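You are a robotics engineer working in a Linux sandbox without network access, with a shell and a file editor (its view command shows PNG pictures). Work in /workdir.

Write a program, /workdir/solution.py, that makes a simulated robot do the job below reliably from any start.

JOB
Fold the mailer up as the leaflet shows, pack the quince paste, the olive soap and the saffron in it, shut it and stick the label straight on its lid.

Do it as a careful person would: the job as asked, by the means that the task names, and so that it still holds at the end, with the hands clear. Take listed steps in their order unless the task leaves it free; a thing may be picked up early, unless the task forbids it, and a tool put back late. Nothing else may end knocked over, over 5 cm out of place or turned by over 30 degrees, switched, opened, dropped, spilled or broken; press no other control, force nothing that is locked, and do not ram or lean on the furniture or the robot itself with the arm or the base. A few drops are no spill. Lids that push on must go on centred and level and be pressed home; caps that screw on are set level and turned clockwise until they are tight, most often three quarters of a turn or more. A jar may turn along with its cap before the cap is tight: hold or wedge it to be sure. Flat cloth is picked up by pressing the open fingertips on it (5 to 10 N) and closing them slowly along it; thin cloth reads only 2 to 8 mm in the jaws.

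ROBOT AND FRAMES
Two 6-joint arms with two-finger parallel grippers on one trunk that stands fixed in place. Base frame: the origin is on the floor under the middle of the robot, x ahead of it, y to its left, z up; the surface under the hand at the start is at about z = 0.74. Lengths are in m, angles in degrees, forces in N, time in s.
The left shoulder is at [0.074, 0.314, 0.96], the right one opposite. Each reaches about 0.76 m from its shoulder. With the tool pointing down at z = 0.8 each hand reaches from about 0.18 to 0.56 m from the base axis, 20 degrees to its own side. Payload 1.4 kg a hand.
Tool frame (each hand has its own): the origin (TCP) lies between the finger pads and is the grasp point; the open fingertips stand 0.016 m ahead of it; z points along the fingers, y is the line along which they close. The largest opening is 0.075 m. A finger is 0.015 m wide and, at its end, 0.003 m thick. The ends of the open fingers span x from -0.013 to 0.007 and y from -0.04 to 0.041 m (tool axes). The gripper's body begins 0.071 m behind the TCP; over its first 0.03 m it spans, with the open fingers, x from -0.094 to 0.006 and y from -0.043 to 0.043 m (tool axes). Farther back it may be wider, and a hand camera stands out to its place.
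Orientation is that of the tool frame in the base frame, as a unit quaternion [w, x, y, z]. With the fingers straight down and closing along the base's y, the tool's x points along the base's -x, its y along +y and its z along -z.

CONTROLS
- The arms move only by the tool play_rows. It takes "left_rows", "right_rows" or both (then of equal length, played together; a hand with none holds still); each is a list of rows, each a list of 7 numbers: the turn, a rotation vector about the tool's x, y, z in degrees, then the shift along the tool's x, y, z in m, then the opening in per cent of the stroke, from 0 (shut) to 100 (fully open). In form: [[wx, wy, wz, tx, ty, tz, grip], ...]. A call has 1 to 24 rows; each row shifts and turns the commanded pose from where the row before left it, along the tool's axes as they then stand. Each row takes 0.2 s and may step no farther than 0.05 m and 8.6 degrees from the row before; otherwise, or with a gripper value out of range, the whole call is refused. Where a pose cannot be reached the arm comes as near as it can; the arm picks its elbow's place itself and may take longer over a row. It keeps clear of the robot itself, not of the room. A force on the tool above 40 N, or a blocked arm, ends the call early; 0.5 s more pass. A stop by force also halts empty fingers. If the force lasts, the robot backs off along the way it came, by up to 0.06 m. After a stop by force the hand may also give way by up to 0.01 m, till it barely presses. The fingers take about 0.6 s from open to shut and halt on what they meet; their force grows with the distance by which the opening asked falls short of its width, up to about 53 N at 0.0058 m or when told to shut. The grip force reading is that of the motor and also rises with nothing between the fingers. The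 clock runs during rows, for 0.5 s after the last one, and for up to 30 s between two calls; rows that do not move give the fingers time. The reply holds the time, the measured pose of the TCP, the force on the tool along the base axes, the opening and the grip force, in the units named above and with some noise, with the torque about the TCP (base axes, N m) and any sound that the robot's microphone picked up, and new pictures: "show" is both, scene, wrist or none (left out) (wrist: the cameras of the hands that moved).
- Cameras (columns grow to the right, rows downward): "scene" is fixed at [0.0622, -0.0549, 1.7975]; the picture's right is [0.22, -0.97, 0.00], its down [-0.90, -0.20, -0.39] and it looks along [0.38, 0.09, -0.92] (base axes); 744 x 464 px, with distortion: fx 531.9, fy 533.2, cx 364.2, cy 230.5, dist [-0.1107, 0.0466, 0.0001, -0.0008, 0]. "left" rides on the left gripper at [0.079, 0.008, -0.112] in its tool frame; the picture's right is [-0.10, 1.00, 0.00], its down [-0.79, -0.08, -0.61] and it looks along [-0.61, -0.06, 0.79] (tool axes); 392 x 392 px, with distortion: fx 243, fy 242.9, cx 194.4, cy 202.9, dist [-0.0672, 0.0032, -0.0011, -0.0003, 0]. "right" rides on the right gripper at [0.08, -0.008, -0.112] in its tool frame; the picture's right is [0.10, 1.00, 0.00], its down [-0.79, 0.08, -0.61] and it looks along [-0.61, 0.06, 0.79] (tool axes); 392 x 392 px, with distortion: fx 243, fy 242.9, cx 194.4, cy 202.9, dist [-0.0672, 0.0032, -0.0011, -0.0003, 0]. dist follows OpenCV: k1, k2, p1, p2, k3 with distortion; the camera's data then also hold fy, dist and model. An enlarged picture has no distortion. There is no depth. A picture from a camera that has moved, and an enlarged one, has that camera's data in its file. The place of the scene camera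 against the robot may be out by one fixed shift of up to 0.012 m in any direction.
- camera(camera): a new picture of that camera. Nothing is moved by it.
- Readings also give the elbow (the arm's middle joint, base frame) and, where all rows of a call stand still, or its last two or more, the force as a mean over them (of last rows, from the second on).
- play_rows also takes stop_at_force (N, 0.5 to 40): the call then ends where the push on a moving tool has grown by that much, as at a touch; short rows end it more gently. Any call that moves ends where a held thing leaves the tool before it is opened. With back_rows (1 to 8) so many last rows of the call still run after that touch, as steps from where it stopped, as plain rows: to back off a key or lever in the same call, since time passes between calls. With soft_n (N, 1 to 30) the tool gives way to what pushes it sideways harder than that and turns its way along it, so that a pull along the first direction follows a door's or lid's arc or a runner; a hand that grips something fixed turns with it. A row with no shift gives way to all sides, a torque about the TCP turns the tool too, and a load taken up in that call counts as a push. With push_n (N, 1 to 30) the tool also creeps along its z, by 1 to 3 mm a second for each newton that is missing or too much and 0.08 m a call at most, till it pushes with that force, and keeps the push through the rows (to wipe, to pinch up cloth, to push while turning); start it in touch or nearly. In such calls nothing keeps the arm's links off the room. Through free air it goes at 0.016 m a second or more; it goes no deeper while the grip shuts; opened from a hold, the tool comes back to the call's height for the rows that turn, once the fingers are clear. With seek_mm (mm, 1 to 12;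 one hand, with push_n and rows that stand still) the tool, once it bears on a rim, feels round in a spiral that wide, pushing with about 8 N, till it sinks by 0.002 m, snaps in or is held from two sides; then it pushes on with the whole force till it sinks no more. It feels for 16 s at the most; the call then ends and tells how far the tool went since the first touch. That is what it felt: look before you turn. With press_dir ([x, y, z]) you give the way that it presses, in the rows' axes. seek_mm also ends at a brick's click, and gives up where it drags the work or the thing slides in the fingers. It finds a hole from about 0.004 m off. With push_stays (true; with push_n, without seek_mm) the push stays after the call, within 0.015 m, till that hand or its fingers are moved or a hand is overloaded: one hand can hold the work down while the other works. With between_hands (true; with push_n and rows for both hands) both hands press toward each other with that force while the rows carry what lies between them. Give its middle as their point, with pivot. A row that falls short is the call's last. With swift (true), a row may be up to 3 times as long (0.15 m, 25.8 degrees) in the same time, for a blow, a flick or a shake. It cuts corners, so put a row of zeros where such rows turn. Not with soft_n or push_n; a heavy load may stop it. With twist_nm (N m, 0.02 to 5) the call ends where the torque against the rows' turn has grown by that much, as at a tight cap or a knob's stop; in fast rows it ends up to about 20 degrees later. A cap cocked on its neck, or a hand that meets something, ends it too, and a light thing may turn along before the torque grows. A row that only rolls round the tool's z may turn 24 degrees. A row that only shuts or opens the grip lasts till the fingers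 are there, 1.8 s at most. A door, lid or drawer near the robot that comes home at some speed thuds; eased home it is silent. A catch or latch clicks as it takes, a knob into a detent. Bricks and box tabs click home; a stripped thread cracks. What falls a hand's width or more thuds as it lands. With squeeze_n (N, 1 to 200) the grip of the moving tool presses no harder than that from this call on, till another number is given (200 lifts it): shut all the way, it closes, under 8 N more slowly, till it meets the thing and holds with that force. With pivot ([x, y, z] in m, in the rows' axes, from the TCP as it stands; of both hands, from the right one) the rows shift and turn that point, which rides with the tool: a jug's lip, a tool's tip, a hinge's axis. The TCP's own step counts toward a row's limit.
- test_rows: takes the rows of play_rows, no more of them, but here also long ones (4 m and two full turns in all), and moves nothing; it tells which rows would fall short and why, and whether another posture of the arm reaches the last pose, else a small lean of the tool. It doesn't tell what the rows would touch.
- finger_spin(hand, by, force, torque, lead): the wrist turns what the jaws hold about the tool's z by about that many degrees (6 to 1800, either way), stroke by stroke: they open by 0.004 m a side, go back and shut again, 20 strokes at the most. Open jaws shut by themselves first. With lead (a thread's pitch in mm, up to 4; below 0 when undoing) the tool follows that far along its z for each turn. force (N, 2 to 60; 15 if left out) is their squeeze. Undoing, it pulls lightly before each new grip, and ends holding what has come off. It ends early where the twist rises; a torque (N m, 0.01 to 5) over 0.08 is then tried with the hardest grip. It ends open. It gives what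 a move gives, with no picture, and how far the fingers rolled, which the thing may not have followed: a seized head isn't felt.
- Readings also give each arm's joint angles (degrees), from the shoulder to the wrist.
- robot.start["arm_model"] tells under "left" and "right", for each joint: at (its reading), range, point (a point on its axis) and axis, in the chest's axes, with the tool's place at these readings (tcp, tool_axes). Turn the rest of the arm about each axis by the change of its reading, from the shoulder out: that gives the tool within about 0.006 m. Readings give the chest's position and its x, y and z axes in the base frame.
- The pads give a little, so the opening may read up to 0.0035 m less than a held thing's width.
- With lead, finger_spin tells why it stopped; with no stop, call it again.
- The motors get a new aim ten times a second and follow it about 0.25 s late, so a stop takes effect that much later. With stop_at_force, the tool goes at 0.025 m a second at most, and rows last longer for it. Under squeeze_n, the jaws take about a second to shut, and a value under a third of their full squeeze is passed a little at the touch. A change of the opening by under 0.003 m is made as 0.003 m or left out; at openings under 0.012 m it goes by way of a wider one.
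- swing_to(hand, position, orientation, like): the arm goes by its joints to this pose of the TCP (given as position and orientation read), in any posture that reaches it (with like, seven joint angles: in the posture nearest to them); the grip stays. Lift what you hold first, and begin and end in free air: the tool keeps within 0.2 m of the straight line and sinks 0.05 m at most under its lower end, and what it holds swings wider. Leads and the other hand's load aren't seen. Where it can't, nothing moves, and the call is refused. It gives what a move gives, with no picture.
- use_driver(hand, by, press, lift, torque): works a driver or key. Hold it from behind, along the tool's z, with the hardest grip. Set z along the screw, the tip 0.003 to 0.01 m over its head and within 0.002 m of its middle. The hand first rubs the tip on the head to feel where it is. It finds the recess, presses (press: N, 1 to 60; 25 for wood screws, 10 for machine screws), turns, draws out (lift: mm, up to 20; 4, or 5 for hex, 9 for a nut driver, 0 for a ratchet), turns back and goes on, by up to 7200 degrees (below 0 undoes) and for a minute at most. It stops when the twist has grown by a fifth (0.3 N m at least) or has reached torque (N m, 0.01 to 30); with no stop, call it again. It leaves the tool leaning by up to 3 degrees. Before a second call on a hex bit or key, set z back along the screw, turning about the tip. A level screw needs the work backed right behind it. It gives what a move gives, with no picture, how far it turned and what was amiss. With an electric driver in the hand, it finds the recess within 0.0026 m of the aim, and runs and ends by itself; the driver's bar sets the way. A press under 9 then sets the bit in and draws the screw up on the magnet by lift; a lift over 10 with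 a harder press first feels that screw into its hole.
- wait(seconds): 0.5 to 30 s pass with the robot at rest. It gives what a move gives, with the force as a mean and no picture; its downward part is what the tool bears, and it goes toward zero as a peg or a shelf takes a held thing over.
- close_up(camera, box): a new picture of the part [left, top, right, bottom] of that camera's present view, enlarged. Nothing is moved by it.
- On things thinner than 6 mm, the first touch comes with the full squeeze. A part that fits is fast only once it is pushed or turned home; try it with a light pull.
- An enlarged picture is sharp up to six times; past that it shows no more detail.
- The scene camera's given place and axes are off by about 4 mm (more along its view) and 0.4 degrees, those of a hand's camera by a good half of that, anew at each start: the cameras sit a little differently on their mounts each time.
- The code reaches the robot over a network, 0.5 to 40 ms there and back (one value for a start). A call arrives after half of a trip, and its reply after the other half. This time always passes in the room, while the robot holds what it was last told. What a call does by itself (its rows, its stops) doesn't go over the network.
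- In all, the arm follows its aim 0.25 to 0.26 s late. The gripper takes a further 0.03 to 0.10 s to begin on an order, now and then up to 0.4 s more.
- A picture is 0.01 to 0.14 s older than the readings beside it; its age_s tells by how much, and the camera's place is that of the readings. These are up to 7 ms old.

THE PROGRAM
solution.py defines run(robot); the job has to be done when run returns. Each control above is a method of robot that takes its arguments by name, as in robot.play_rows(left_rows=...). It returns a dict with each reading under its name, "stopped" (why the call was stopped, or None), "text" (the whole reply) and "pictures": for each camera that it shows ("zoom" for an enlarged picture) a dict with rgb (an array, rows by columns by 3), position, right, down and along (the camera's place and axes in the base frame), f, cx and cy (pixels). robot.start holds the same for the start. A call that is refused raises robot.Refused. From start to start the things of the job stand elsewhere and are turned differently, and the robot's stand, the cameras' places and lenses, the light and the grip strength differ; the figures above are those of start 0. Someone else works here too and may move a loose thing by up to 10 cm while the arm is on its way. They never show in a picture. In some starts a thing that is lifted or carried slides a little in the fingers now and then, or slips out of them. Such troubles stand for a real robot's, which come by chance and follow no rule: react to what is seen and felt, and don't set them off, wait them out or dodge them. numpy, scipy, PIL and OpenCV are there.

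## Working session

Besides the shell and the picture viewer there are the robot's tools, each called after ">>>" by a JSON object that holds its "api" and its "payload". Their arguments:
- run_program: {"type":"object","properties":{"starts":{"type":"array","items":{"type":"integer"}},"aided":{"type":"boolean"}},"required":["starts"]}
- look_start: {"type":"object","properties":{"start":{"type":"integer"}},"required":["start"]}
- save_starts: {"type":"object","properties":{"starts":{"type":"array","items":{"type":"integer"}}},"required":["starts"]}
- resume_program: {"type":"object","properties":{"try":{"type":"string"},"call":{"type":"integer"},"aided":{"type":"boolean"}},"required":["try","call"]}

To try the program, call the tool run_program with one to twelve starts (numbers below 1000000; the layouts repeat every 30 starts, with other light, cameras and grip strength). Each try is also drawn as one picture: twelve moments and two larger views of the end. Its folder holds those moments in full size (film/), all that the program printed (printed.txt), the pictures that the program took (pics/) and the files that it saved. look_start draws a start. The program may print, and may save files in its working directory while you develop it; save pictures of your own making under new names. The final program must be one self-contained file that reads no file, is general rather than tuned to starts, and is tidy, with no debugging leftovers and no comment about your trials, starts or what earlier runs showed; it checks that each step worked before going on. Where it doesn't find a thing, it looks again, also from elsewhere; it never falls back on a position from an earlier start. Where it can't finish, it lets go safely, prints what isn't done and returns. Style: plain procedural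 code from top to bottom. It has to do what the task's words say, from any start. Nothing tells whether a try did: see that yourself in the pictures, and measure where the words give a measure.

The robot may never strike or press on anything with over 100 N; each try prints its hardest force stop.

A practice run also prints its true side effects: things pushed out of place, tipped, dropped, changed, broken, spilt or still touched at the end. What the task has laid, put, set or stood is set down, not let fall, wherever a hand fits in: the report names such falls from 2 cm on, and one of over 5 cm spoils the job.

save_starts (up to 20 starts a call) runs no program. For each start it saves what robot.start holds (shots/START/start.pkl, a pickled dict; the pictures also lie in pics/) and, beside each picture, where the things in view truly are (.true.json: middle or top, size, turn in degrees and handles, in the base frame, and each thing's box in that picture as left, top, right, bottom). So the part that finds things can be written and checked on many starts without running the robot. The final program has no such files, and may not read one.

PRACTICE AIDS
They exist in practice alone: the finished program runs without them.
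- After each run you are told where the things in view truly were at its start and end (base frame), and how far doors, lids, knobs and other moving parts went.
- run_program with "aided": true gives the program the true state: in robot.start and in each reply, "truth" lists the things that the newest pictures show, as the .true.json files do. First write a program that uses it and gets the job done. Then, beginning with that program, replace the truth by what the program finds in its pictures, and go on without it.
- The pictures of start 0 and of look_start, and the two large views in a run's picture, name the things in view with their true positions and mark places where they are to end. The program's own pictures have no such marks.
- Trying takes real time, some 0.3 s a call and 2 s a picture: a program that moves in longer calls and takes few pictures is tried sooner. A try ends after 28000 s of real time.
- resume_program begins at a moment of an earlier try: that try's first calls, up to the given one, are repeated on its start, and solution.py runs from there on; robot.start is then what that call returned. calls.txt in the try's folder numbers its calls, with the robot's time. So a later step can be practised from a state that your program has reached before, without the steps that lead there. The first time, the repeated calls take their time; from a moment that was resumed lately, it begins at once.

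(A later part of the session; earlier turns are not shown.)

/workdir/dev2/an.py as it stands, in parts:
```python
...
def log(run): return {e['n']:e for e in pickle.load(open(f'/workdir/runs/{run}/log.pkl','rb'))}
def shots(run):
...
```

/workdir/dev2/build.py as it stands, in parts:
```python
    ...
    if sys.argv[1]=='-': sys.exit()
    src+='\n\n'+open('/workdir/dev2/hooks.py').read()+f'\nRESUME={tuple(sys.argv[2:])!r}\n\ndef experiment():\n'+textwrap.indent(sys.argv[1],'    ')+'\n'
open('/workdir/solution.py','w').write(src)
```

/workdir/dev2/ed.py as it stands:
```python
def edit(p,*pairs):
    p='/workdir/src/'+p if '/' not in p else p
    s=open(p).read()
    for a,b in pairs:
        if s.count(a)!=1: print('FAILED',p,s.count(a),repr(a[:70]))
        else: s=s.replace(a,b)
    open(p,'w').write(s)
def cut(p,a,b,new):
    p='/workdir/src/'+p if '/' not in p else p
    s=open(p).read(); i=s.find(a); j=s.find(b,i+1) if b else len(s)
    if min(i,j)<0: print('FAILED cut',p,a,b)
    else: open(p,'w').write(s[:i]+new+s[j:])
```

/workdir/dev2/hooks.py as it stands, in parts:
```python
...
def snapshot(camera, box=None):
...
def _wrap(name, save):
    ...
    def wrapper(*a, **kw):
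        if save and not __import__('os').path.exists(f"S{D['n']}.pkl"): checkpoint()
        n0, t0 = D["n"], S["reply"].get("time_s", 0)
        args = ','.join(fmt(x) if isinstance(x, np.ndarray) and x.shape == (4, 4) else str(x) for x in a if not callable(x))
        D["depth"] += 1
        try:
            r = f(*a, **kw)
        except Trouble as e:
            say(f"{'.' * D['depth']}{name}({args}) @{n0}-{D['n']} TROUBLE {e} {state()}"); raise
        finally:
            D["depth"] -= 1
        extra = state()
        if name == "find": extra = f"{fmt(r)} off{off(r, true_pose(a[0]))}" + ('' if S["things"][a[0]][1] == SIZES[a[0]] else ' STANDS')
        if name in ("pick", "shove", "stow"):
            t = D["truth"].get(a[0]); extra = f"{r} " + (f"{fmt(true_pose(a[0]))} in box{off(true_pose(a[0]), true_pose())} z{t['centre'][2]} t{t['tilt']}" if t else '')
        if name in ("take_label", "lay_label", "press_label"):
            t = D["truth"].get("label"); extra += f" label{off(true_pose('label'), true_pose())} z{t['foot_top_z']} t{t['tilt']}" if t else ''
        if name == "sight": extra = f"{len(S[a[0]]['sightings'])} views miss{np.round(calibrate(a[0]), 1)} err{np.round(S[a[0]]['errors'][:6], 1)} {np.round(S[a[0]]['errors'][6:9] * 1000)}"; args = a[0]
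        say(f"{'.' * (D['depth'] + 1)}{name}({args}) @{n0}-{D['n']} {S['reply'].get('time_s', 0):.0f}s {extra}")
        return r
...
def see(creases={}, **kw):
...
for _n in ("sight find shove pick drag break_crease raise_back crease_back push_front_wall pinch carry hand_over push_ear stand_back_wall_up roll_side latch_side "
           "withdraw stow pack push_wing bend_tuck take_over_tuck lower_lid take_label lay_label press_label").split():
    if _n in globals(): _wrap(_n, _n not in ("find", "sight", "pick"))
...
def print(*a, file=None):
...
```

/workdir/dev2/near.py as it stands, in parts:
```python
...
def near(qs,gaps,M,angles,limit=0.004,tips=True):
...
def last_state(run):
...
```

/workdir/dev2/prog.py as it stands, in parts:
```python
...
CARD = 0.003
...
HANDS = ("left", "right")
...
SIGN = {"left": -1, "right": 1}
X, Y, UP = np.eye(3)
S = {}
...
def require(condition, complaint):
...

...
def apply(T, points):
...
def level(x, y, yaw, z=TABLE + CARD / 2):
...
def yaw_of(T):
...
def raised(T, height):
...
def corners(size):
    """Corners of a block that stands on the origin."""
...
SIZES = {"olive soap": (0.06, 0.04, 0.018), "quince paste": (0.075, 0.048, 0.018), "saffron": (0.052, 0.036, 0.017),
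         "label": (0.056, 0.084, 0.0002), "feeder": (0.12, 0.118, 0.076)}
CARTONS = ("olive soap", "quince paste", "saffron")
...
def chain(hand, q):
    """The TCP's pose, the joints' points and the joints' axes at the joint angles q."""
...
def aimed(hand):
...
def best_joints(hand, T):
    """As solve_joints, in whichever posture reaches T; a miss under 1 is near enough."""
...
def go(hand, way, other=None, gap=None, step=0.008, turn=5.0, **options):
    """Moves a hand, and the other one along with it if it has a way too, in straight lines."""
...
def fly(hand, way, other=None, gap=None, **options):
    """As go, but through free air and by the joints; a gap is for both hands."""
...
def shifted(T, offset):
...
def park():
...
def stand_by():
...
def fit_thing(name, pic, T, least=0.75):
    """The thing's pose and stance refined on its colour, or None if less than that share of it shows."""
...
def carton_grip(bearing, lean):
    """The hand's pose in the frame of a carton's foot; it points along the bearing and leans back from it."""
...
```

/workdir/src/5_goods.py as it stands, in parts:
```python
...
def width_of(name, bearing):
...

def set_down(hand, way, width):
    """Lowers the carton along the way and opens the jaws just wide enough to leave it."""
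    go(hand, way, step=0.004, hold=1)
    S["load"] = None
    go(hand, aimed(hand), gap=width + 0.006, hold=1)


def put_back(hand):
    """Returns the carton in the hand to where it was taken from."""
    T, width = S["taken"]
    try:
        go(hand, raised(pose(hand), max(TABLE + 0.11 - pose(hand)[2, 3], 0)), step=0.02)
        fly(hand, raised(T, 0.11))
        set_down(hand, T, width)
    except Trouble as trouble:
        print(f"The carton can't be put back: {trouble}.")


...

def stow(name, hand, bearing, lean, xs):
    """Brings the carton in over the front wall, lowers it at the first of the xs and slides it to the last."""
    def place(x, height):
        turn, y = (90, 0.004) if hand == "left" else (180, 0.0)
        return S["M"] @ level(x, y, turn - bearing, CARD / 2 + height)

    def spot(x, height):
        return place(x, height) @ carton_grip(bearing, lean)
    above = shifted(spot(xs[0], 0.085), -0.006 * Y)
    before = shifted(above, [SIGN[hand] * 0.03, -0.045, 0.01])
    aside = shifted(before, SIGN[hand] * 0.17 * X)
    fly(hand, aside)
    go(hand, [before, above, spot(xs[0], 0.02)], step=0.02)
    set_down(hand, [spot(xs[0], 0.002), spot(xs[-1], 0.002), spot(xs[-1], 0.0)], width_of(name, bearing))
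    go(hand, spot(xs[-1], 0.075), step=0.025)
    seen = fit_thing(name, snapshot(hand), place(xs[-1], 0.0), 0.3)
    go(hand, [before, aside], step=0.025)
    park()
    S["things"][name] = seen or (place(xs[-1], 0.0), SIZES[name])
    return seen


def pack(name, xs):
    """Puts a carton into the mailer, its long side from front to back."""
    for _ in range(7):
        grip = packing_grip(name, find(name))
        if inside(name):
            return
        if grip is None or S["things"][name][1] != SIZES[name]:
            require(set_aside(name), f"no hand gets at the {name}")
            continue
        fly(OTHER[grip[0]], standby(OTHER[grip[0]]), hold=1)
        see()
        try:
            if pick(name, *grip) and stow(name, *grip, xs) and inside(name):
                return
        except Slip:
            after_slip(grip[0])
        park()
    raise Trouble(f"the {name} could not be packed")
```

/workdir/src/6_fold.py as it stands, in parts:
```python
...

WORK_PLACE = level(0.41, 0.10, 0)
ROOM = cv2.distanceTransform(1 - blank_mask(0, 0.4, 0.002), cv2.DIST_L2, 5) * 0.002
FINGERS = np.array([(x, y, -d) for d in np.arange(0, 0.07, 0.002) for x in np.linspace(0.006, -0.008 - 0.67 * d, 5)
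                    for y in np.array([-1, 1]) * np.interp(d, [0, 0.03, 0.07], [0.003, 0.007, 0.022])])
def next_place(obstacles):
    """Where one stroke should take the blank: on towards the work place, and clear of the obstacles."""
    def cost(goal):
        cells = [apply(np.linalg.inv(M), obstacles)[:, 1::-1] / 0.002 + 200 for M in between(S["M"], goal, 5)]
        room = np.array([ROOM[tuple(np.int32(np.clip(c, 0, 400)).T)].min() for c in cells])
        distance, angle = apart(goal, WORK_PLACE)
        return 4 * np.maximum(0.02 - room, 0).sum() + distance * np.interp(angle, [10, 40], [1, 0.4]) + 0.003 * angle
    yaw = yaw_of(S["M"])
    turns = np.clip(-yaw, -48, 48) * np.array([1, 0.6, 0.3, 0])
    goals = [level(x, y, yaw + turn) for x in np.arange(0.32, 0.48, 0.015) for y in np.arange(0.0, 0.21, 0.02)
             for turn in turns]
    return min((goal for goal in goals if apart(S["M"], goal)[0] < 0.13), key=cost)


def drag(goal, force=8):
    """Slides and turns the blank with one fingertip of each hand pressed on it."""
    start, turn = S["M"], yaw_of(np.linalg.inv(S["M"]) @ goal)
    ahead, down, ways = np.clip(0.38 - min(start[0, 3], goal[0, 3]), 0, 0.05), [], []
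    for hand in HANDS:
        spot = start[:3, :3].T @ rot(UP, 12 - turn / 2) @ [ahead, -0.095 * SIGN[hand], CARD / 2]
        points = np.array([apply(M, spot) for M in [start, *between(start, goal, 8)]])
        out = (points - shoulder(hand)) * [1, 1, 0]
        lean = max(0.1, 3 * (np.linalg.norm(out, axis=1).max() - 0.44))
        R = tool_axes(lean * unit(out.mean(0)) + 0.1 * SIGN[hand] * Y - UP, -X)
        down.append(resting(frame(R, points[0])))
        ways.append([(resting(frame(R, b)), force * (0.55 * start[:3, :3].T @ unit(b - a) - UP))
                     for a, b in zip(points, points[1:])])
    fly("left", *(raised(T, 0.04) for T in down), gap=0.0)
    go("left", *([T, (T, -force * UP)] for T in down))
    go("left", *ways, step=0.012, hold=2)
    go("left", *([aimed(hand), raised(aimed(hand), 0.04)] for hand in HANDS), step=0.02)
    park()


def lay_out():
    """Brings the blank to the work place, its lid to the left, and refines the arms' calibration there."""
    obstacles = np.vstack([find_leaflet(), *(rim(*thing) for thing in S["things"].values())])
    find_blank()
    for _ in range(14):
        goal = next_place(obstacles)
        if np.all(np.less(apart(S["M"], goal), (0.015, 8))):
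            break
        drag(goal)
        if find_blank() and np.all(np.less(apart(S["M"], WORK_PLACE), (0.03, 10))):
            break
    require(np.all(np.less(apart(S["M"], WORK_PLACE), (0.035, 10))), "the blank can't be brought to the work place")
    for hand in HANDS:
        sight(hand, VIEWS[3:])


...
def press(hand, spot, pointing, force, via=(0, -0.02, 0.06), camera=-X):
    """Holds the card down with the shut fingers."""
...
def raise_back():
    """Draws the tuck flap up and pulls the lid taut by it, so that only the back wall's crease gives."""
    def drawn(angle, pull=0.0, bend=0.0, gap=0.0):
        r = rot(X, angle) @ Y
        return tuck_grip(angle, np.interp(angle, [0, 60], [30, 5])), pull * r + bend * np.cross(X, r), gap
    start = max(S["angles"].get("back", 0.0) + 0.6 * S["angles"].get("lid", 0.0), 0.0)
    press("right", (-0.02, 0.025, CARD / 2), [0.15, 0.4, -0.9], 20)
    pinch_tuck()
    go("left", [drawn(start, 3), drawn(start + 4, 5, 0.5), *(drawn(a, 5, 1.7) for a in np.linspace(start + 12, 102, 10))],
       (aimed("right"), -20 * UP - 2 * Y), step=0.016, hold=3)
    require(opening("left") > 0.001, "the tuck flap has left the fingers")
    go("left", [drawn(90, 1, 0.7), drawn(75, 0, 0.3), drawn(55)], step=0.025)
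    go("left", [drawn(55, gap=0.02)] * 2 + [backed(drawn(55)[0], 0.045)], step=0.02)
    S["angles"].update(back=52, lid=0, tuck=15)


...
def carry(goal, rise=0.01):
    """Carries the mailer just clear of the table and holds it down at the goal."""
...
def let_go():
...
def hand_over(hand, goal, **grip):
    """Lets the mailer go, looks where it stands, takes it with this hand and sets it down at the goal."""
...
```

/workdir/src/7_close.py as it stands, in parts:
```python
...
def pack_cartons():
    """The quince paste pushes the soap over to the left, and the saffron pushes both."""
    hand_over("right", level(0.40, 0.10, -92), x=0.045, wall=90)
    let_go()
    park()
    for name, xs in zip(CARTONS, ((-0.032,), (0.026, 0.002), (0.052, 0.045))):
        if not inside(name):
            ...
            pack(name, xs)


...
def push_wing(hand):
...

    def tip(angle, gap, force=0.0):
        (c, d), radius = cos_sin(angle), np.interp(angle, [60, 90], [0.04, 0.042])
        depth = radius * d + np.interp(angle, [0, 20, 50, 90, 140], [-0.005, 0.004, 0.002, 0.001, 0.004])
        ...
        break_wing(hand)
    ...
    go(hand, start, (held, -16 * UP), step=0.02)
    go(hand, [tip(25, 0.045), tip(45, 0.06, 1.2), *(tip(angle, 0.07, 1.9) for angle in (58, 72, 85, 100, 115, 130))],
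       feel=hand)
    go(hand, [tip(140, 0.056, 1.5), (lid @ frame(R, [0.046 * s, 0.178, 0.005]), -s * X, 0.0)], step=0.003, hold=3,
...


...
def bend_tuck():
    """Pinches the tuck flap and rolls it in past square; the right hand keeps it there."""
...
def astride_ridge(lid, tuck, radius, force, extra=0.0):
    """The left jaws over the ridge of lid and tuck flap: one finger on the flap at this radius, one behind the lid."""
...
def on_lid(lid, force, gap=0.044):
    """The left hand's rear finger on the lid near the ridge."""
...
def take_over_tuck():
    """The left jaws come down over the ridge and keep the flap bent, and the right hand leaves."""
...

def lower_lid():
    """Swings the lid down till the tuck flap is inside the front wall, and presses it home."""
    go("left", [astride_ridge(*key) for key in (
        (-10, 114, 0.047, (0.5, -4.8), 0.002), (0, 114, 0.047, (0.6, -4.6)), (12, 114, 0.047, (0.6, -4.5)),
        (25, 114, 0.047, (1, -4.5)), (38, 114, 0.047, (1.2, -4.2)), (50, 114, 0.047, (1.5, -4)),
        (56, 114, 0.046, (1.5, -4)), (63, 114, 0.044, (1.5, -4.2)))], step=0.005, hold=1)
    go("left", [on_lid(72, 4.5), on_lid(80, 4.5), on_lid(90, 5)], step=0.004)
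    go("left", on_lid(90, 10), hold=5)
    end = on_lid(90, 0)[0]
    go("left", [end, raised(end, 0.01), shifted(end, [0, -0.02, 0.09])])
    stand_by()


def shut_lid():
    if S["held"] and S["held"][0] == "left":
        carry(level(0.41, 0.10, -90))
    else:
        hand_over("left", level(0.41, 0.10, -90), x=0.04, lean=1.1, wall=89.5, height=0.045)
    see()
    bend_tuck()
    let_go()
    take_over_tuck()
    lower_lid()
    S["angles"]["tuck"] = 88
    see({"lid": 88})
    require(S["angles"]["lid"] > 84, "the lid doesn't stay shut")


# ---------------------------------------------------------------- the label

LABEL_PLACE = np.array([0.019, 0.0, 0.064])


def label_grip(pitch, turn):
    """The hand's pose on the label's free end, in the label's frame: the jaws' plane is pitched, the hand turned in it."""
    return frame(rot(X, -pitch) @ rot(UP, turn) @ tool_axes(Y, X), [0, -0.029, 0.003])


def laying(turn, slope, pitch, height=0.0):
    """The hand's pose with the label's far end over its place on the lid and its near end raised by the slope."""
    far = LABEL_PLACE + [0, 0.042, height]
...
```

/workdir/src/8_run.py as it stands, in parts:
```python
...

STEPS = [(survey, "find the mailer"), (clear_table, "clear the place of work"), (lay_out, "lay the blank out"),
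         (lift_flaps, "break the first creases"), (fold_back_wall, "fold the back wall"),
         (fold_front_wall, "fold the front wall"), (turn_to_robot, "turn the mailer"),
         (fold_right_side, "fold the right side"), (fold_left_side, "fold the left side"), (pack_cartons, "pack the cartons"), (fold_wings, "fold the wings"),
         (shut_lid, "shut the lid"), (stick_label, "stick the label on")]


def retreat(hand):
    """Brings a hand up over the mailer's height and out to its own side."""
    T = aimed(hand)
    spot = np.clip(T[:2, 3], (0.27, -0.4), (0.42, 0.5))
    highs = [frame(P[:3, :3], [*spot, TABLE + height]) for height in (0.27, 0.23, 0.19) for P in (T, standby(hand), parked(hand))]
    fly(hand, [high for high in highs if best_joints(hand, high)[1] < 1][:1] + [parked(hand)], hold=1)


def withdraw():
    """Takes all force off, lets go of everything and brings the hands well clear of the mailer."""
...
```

```bash
cd /workdir; python3 dev2/near.py 098_start34 750 754 6; python3 dev2/near.py 098_start39 808 812 6; python3 dev2/near.py 098_start55 804 808 6; cat > /tmp/a.py <<'EOF'
import sys; sys.path[:0]=['/workdir/dev2']
from an import *
from near import last_state
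for s,ns in ((34,(748,750,752,754)),(39,(808,810,812)),(55,(804,806)),(40,(713,715))):
    run=f'098_start{s}'; last_state(run); L=log(run)
    print(s,'errors',S['right']['errors'][:6],S['right']['errors'][6:9]*1000,'range',S['right']['range'].tolist())
    for n in ns:
        e=L[n]; print(n,e['q']['right'],e['q']['right']-e['aim']['right'],'wrist',chain('right',e['q']['right'])[1][3:5]*1000 if 0 else np.round(chain('right',e['q']['right'])[1][3:5]*1000).tolist())
EOF
python3 /tmp/a.py; grep -h "^  !! 754" runs/098_start34/calls_log.txt | cut -c1-300
```

```text
750, r.fin-1/lid 5, r.root-1/lid 3, r.root-1/RW 6, r.wrist/tuck -4, r.nose/tuck -8
752, r.fin-1/back 4, r.fin-1/lid 1, r.root-1/lid -1, r.wrist/tuck -1, r.nose/tuck -12
754, r.tip-1/back 2, r.tip-1/lid 2, r.fin-1/back 2, r.fin-1/lid -1, r.root-1/lid -3, r.wrist/tuck -1, r.nose/tuck -8
808, r.nose/tuck -3
810, r.fin-1/back 6, r.fin-1/lid 5, r.root-1/back 6, r.root-1/lid 4, r.nose/tuck -5
812, r.tip1/base 2, r.fin1/front 2, r.root1/front -0, r.tip-1/base 2, r.nose/tuck -5
804, r.nose/tuck -7
806, r.tip1/base 4, r.fin1/front 5, r.root1/front 5, r.tip-1/base 4, r.nose/tuck -6
808, r.tip1/base 4, r.fin1/front 3, r.root1/front 3, r.tip-1/base 4, r.fin-1/back 6, r.fin-1/lid 5, r.root-1/back 6, r.root-1/lid 4, r.nose/tuck -5
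34 errors [-0.9 -0.7  0.5  3.6 -1.2 -0.8] [22.4  2.  -3.8] range [[-148.0, -88.0, 2.0, -88.0, 2.0, -118.0], [173.0, 118.0, 175.0, 88.0, 178.0, 118.0]]
748 [ 29.8   5.7 124.8  42.   77.8 -56.2] [ 0.   0.1 -0.   0.7  0.4  0.1] wrist [[295.0, -165.0, 1109.0], [338.0, -141.0, 1041.0]]
750 [ 47.4  45.   82.3  37.3  80.6 -38.2] [-0.3 -1.6 -0.1 -2.   0.   0. ] wrist [[356.0, 23.0, 1046.0], [395.0, 65.0, 985.0]]
752 [ 47.5  47.8  80.1  35.   80.7 -37.5] [-0.8 -2.  -1.4 -1.9  0.   0.2] wrist [[361.0, 29.0, 1034.0], [401.0, 73.0, 975.0]]
754 [ 47.3  47.4  79.7  34.2  81.  -37.7] [-1.  -2.4 -1.8 -2.7  0.3 -0. ] wrist [[362.0, 28.0, 1039.0], [404.0, 73.0, 981.0]]
39 errors [ 0.2 -1.2  0.7  6.   1.8 -1.3] [25.7 -5.  -6.6] range [[-148.0, -88.0, 2.0, -88.0, 2.0, -118.0], [173.0, 118.0, 175.0, 88.0, 178.0, 118.0]]
808 [ 49.   46.2  80.   38.4  81.  -37. ] [-0.  -1.2 -0.1 -2.1  0.3  0.4] wrist [[351.0, 35.0, 1046.0], [389.0, 78.0, 985.0]]
810 [ 49.4  49.8  78.1  37.   81.3 -36.4] [-0.2 -0.8 -1.1 -1.1  0.4  0.4] wrist [[354.0, 43.0, 1027.0], [391.0, 87.0, 966.0]]
812 [ 49.7  50.9  79.   37.3  81.3 -36.3] [ 0.1  0.3 -0.2 -0.9  0.4  0.5] wrist [[352.0, 44.0, 1015.0], [387.0, 86.0, 952.0]]
55 errors [-1.1 -1.3  0.5 -0.7 -2.1 -2.1] [-5.9 -1.  -3.8] range [[-148.0, -88.0, 2.0, -88.0, 2.0, -118.0], [173.0, 118.0, 175.0, 88.0, 178.0, 118.0]]
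804 [ 45.3  51.7  74.1  44.1  80.5 -41. ] [0.2 0.5 0.3 0.3 0.5 0.2] wrist [[385.0, 27.0, 1029.0], [421.0, 64.0, 963.0]]
806 [ 45.5  53.7  73.6  41.8  80.5 -40.6] [-0.2 -0.6  0.8  0.2  0.4  0.1] wrist [[386.0, 31.0, 1015.0], [423.0, 68.0, 950.0]]
40 errors [-0.2 -1.3  1.6 -2.4  0.  -1. ] [-4.   4.8  3.3] range [[-148.0, -88.0, 2.0, -88.0, 2.0, -118.0], [173.0, 118.0, 175.0, 88.0, 178.0, 118.0]]
713 [ 45.   51.9  74.9  42.7  80.4 -41.4] [ 0.2 -0.   0.7 -0.   0.5  0.2] wrist [[385.0, 25.0, 1024.0], [422.0, 62.0, 958.0]]
715 [ 45.3  55.1  72.6  41.6  80.4 -40.9] [-0.1  0.1 -0.5  1.1  0.4  0.1] wrist [[389.0, 32.0, 1008.0], [426.0, 69.0, 943.0]]
  !! 754 set_down:1199   right hand out of reach, approached as far as the arm can: row 1 (row 1: the arm can't take that pose from this posture; short by 0.0 m and 6.0 degrees)
```

```bash
cd /workdir; grep -h "pack(quince" runs/098_start*/log.txt | grep -o " li-*[0-9]*\| tu[0-9]*" | tr '\n' ' '; echo; sed -n '/def _box/,/def card_pts/p' dev/view.py | head -40; cat > /tmp/a.py <<'EOF'
import sys; sys.path[:0]=['/workdir/dev2']
from an import *
from near import *
last_state('098_start55')
ang={'back':90,'front':90,'tuck':15}
for h in HANDS: ang.update({f"{h} front ear": 90, f"{h} back ear": 90, f"{h} outer": 90, f"{h} top": 80, f"{h} inner": 99})
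for (x,y,yaw) in ((0.40,0.10,-92),(0.40,0.10,-105),(0.40,0.10,-115),(0.38,0.14,-105),(0.38,0.14,-115)):
  for lid in (0,-12):
    M=level(x,y,yaw); o=[]
    for z,yy in ((0.06,-0.012),(0.04,-0.012),(0.0,0)):
        T=M@level(0.054,yy,180-90,CARD/2+z)@carton_grip(90,15)
        q,miss=best_joints('right',T)
        o.append(' '.join(t for t in near({'right':q},{'right':0.052},M,{**ang,'lid':lid},0.012,False) if 'nose' in t or 'wrist' in t or 'fore' in t))
    print(x,y,yaw,lid,q,round(miss,2),o)
EOF
python3 /tmp/a.py
```

```text
 li-4  tu17  li-8  tu20  li-10  tu14  li-12  tu14  li-12  tu15  li-12  tu14  li-8  tu14  li-12  tu14  li-12  tu15  li-13  tu14  li-12  tu14 
def _box(x0,x1,y0,y1,z0,z1): return np.array([(x,y,z) for x in (x0,x1) for y in (y0,y1) for z in (z0,z1)])
def _cyl(a,b,r,n=10):
    a,b=np.array(a,float),np.array(b,float); d=unit(b-a); u=unit(np.cross(d,[0.3,0.5,0.81])); v=np.cross(d,u)
    return np.array([p+r*(np.cos(t)*u+np.sin(t)*v) for p in (a,b) for t in np.arange(n)*2*np.pi/n])
def hand_parts(gap):
    out={}
    for s in (1,-1):
        lv=lambda z,x0,t,t0=0:[(x,s*(gap/2+y),z) for x in (x0,0.006) for y in (t0,t)]
        out[f'tip{s}']=np.array(lv(0,-0.008,0.003)+lv(-0.03,-0.028,0.007))
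        out[f'fin{s}']=np.array(lv(-0.03,-0.028,0.007)+lv(-0.055,-0.052,0.017,0.002))
        out[f'root{s}']=np.array(lv(-0.055,-0.052,0.017,0.002)+lv(-0.073,-0.092,0.024,0.004)+lv(-0.087,-0.092,0.024,0.004))
    out['body']=_box(-0.094,0.006,-0.043,0.043,-0.108,-0.083)
    out['motor']=_cyl((-0.044,0,-0.108),(-0.044,0,-0.16),0.032)
    out['stick']=_cyl((-0.01,0,-0.14),(0.08,0,-0.14),0.009)
    out['cam']=_box(0.066,0.104,-0.022,0.022,-0.152,-0.116)
    return out
def arm_parts(hand,q,gap=0):
    T,p,a=chain(hand,q); T=T@TIP
    out={k:apply(T,v) for k,v in hand_parts(gap).items()}
    if S.get('load',{}).get(hand) is not None: out['load']=apply(T,S['load'][hand])
    z=T[:3,2]; c=apply(T,[-0.044,0,-0.1823]); u=unit(p[4]-c)
    out['yoke']=np.vstack([_cyl(c-0.03*u,c+0.04*u,0.025),_cyl(c+0.015*z,c+0.035*z,0.031)])
    out['wrist']=np.vstack([_cyl(p[3]-0.04*a[3],p[3]+0.04*a[3],0.031),_cyl(p[4],p[4]+0.025*u,0.029)])
    out['nose']=_cyl(p[4],p[4]+0.06*u,0.030)
    out['fore']=_cyl(p[2],p[3],0.036); out['upper']=_cyl(p[1],p[2],0.04)
    return out
def surface(v,step=0.006):
    h=ConvexHull(v); pts=[]
    for t in v[h.simplices]:
        n=int(max(np.linalg.norm(t-np.roll(t,1,0),axis=1))/step)+1
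        i,j=np.triu_indices(n+1); a,b=i/n,(n-j)/n
        pts.append(t[0]+np.outer(a,t[1]-t[0])+np.outer(b,t[2]-t[0]))
    return np.vstack(pts)
def card_pts(M,ang,step=0.004):
0.4 0.1 -92 0 [ 45.   55.8  70.   43.1  79.8 -42. ] 0.0 ['r.wrist/tuck 12 r.nose/tuck 11', 'r.wrist/tuck -6 r.nose/tuck -8', 'r.wrist/lid 10 r.wrist/tuck -19 r.nose/lid 9 r.nose/tuck -28']
0.4 0.1 -92 -12 [ 45.   55.8  70.   43.1  79.8 -42. ] 0.0 ['', 'r.nose/tuck 3', 'r.wrist/tuck 6 r.nose/tuck -11']
0.4 0.1 -105 0 [ 46.3  53.4  74.7  38.7  82.8 -27.9] 0.0 ['', 'r.wrist/tuck 2 r.nose/tuck -1', 'r.wrist/tuck -13 r.nose/tuck -23']
0.4 0.1 -105 -12 [ 46.3  53.4  74.7  38.7  82.8 -27.9] 0.0 ['', '', 'r.nose/tuck -0']
0.4 0.1 -115 0 [ 47.4  52.3  77.   36.5  85.5 -17.1] 0.0 ['', 'r.wrist/tuck 11 r.nose/tuck 9', 'r.wrist/tuck -7 r.nose/tuck -14']
0.4 0.1 -115 -12 [ 47.4  52.3  77.   36.5  85.5 -17.1] 0.0 ['', '', 'r.nose/tuck 11']
0.38 0.14 -105 0 [ 51.1  57.3  67.2  41.7  84.  -23.1] 0.0 ['', 'r.wrist/tuck 6 r.nose/tuck 3', 'r.wrist/tuck -11 r.nose/tuck -19']
0.38 0.14 -105 -12 [ 51.1  57.3  67.2  41.7  84.  -23.1] 0.0 ['', '', 'r.nose/tuck 4']
0.38 0.14 -115 0 [ 52.2  56.3  69.3  39.8  86.7 -12.3] 0.0 ['', '', 'r.wrist/tuck -4 r.nose/tuck -9']
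0.38 0.14 -115 -12 [ 52.2  56.3  69.3  39.8  86.7 -12.3] 0.0 ['', '', '']
```

```bash
cd /workdir; cat > /tmp/spans.py <<'EOF'
import sys; sys.path[:0]=['/workdir/dev2']
from an import *
for run in sorted(glob.glob(f'/workdir/runs/{sys.argv[1]}')):
    run=run.split('/')[-1]; out={}
    for sh in shots(run):
        if 'fold_wings' in sh['fn'] or 'stow' in sh['fn'] or 'pack' in sh['fn']:
            tr=sh['truth']; m=tr['mailer']; Mi=np.linalg.inv(level(*m['centre'][:2],m['yaw']))
            for n in CARTONS:
                if n in sh['fresh'] and 'mailer' in sh['fresh']:
                    t=tr[n]; c=apply(Mi@level(*t['centre'][:2],t['yaw']),corners(SIZES[n]))*1000
                    if abs(c[:,0].mean())<80 and abs(c[:,1].mean())<60: out[n]=f"{n[:4]} X{c[:,0].min():.0f}..{c[:,0].max():.0f} Y{c[:,1].min():.0f}..{c[:,1].max():.0f} z{t['centre'][2]}"
    print(run,' | '.join(out.values()))
EOF
python3 /tmp/spans.py '098_*'; grep -h "set_down" runs/098_start5[0125]/calls_log.txt | grep "|l" | sed -E 's/\|M.*//' | awk '$2+0>600' | cut -c1-90 | head -16
```

```text
098_start34 oliv X-69..-25 Y-28..35 z0.752 | quin X-18..30 Y-41..34 z0.752 | saff X4..44 Y-4..51 z0.769
098_start39 oliv X-71..-25 Y-29..35 z0.752 | quin X-19..30 Y-33..43 z0.752 | saff X29..66 Y-33..20 z0.76
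098_start40 oliv X-69..-29 Y-36..24 z0.752 | quin X-21..28 Y-32..43 z0.752 | saff X27..66 Y-26..27 z0.751
098_start50 oliv X-66..-23 Y-28..34 z0.752 | quin X-18..32 Y-38..38 z0.752 | saff X31..68 Y-27..25 z0.751
098_start51 oliv X-69..-24 Y-31..32 z0.752 | quin X-18..33 Y-32..44 z0.752 | saff X34..70 Y-30..23 z0.751
098_start52 oliv X-71..-26 Y-33..30 z0.752 | quin X-18..31 Y-39..37 z0.752 | saff X31..68 Y-28..24 z0.751
098_start53 
098_start54 oliv X-67..-20 Y-25..39 z0.752 | quin X-16..36 Y-32..45 z0.752 | saff X33..72 Y-35..19 z0.751
098_start55 oliv X-69..-24 Y-28..35 z0.752 | quin X-17..31 Y-35..40 z0.752 | saff X34..71 Y-29..24 z0.751
098_start56 oliv X-70..-26 Y-29..33 z0.752 | quin X-20..30 Y-34..42 z0.752
098_start57 oliv X-68..-22 Y-21..43 z0.752 | quin X-17..31 Y-29..46 z0.752 | saff X34..71 Y-29..24 z0.751
098_start59 oliv X-72..-29 Y-31..31 z0.752 | quin X-19..29 Y-34..41 z0.752 | saff X30..66 Y-27..25 z0.751
663 682s set_down:1197 |l p[-33,6,7] e[-1,-1,-1] F[0,-1,1] g40/7 
665 683s set_down:1199 |l p[-32,6,6] e[0,-1,-2] F[0,0,2] g46 
697 720s set_down:1197 |l p[7,6,12] e[5,-1,3] F[1,-1,5] g47/8 
699 721s set_down:1199 |l p[6,6,11] e[4,-1,2] F[0,0,3] g54 
715 724s set_down:1197 |l p[-32,5,7] e[0,-2,-1] F[0,0,0] g40/7 
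717 725s set_down:1199 |l p[-33,6,7] e[-1,-1,-1] F[0,0,1] g46 
749 762s set_down:1197 |l p[7,6,11] e[5,-1,2] F[2,0,4] g47/5 
751 763s set_down:1199 |l p[8,7,11] e[6,0,3] F[1,-1,2] g54 
745 760s set_down:1197 |l p[-33,5,7] e[-1,-2,-2] F[0,0,1] g40/9 
747 761s set_down:1199 |l p[-32,6,7] e[0,-1,-1] F[1,0,1] g46 
809 820s set_down:1197 |l p[4,2,6] e[2,-4,-2] F[0,1,2] g47/7 
811 821s set_down:1199 |l p[3,2,6] e[1,-4,-2] F[0,0,3] g54 
738 734s set_down:1197 |l p[-33,4,6] e[-1,-3,-2] F[0,0,1] g40/11 
740 735s set_down:1199 |l p[-33,5,6] e[-1,-2,-2] F[0,0,1] g46 
772 771s set_down:1197 |l p[4,5,7] e[2,-2,-2] F[1,1,2] g47/7 
774 772s set_down:1199 |l p[4,5,7] e[2,-2,-2] F[1,0,2] g54 
```

```bash
cd /workdir; cat > /tmp/e.py <<'EOF'
import sys; sys.path[:0]=['/workdir/dev2']
from ed import *
edit('6_fold.py',
 ('''    """Slides and turns the blank with one fingertip of each hand pressed on it."""
    start, turn = S["M"], yaw_of(np.linalg.inv(S["M"]) @ goal)
''','''    """Slides and turns the blank with a fingertip of each hand pressed on it; as they slip, they turn farther."""
    start, turn = S["M"], np.clip(1.5 * yaw_of(np.linalg.inv(S["M"]) @ goal), -MOST_TURN, MOST_TURN)
    goal = level(*goal[:2, 3], yaw_of(start) + turn)
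'''),
 ('WORK_PLACE = level(0.41, 0.10, 0)\n','WORK_PLACE = level(0.41, 0.10, 0)\nMOST_TURN = 48\n'),
 ('np.clip(-yaw, -48, 48)','np.clip(-yaw, -MOST_TURN, MOST_TURN)'),
 ('(0.015, 8)))','(0.015, 7)))'),
 ('press("right", (-0.02, 0.025, CARD / 2), [0.15, 0.4, -0.9], 20)','press("right", (-0.02, 0.022, CARD / 2), [0.05, 0.6, -0.8], 20)'))
edit('7_close.py',
 ('np.interp(angle, [60, 90], [0.04, 0.042])','np.interp(angle, [60, 110], [0.034, 0.042])'),
 ('''[tip(25, 0.045), tip(45, 0.06, 1.2), *(tip(angle, 0.07, 1.9) for angle in (58, 72, 85, 100, 115, 130))],
       feel=hand)''','''[tip(25, 0.045), tip(45, 0.06, 0.8), tip(58, 0.07, 1.4), *(tip(a, 0.07, 2) for a in (72, 85, 100, 115, 130))],
       feel=hand)'''),
 ('hand_over("right", level(0.40, 0.10, -92), x=0.045, wall=90)','hand_over("right", level(0.40, 0.12, -112), x=0.045, wall=90)'),
 ('((-0.032,), (0.026, 0.002), (0.052, 0.045))','((-0.032, -0.032, -0.032), (0.026, 0.026, 0.008), (0.048, 0.057, 0.043))'),
 ('np.array([0.019, 0.0, 0.064])','np.array([0.017, 0.0, 0.064])'))
cut('7_close.py','def lower_lid():','# ---------------------------------------------------------------- the label','''def lower_lid():
    """Swings the lid down till the tuck flap is inside the front wall."""
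    go("left", [astride_ridge(*key) for key in (
        (-10, 114, 0.047, (0.5, -4.8), 0.002), (0, 114, 0.047, (0.6, -4.6)), (12, 114, 0.047, (0.6, -4.5)),
        (25, 114, 0.047, (1, -4.5)), (38, 114, 0.047, (1.2, -4.2)), (50, 114, 0.047, (1.5, -4)),
        (56, 114, 0.046, (1.5, -4)), (63, 114, 0.044, (1.5, -4.2)))], step=0.005, hold=1)
    go("left", [on_lid(72, 4.5), on_lid(80, 4.5), on_lid(90, 5)], step=0.004)
    go("left", on_lid(90, 10), hold=5)


def ease_lid():
    """Works a lid home that has stopped short, pressing on it and pushing it to either side in turn."""
    start = on_lid(S["angles"]["lid"] - 5, 0)[0]
    fly("left", shifted(start, [0, -0.02, 0.06]), gap=0.044)
    go("left", start)
    home, _, gap = on_lid(90, 0)
    for sideways in (3, -3, 4, -4):
        go("left", [(home, -3 * UP, gap), *[(home, sideways * X - 10 * UP, gap)] * 4, (home, -3 * UP, gap), start])
    go("left", on_lid(90, 10), hold=3)


def shut_lid():
    if S["angles"]["lid"] > 70:
        ease_lid()
    else:
        if S["held"] and S["held"][0] == "left":
            carry(level(0.41, 0.10, -90))
        else:
            hand_over("left", level(0.41, 0.10, -90), x=0.04, lean=1.1, wall=89.5, height=0.045)
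        see()
        bend_tuck()
        let_go()
        take_over_tuck()
        lower_lid()
    end = on_lid(90, 0)[0]
    go("left", [end, raised(end, 0.02), shifted(end, [0, -0.02, 0.09])])
    stand_by()
    S["angles"]["tuck"] = 88
    see({"lid": 88})
    require(S["angles"]["lid"] > 86, "the lid doesn't stay shut")


''')
cut('5_goods.py','def set_down(','def put_back','''def set_down(hand, way, width, feel=None):
    """Lowers the carton along the way and opens the jaws just wide enough to leave it."""
    go(hand, way, step=0.004, hold=1, feel=feel)
    S["load"] = None
    go(hand, aimed(hand), gap=width + 0.006, hold=1)


''')
cut('5_goods.py','def stow(','def pack(','''def stow(name, hand, bearing, lean, xs):
    """Brings the carton in over the front wall at the first of the xs, lowers it at the second, slides it to the last."""
    def place(x, height):
        turn, y = (90, 0.004) if hand == "left" else (180, 0.0)
        return S["M"] @ level(x, y, turn - bearing, CARD / 2 + height)

    def spot(x, height, y=0.0):
        return shifted(place(x, height) @ carton_grip(bearing, lean), y * Y)
    entry, low, end = xs
    before = shifted(spot(entry, 0.095, -0.051), SIGN[hand] * 0.03 * X)
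    aside = shifted(before, SIGN[hand] * 0.16 * X)
    fly(hand, aside)
    go(hand, [before, spot(entry, 0.085, -0.006), spot(entry, 0.04, -0.006), spot(low, 0.024)], step=0.02)
    set_down(hand, [spot(low, 0.002), spot(end, 0.002), spot(end, 0.002), spot(end, 0.0)], width_of(name, bearing), hand)
    go(hand, spot(end, 0.075), step=0.025)
    seen = fit_thing(name, snapshot(hand), place(end, 0.0), 0.3)
    go(hand, [before, aside], step=0.025)
    park()
    S["things"][name] = seen or (place(end, 0.0), SIZES[name])
    return seen


''')
cut('8_run.py','STEPS = [','def retreat','''STEPS = [(survey, "find the mailer"),
         (clear_table, "clear the place of work"),
         (lay_out, "lay the blank out"),
         (lift_flaps, "break the first creases"),
         (fold_back_wall, "fold the back wall"),
         (fold_front_wall, "fold the front wall"),
         (turn_to_robot, "turn the mailer"),
         (fold_right_side, "fold the right side"),
         (fold_left_side, "fold the left side"),
         (pack_cartons, "pack the cartons"),
         (fold_wings, "fold the wings"),
         (shut_lid, "shut the lid"),
         (stick_label, "stick the label on")]


''')
edit('/workdir/dev2/hooks.py',('extra = f"{r} " +','extra = f"{bool(r)} " +'),('lower_lid take_label','lower_lid ease_lid take_label'))
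EOF
python3 /tmp/e.py; python3 dev2/build.py -; grep -h "\*li[89]" runs/098_start*/log.txt | grep -o "\*li[0-9/]*" | tr '\n' ' '; echo; timeout 550 python3 dev2/reach.py "range(30,60,2)" 4.5 1 2>&1 | tail -20 | cut -c1-200
```

```text
*li89/91 *li94/91 *li92/91 *li93/92 *li93/91 *li92/91 *li88/91 *li83/80 *li84/80 *li88/92 *li89/92 *li89/91 
```

```bash
cd /workdir
python3 dev2/build.py 'steps(0,13,cheat=False)'
```

```text
(no output)
```

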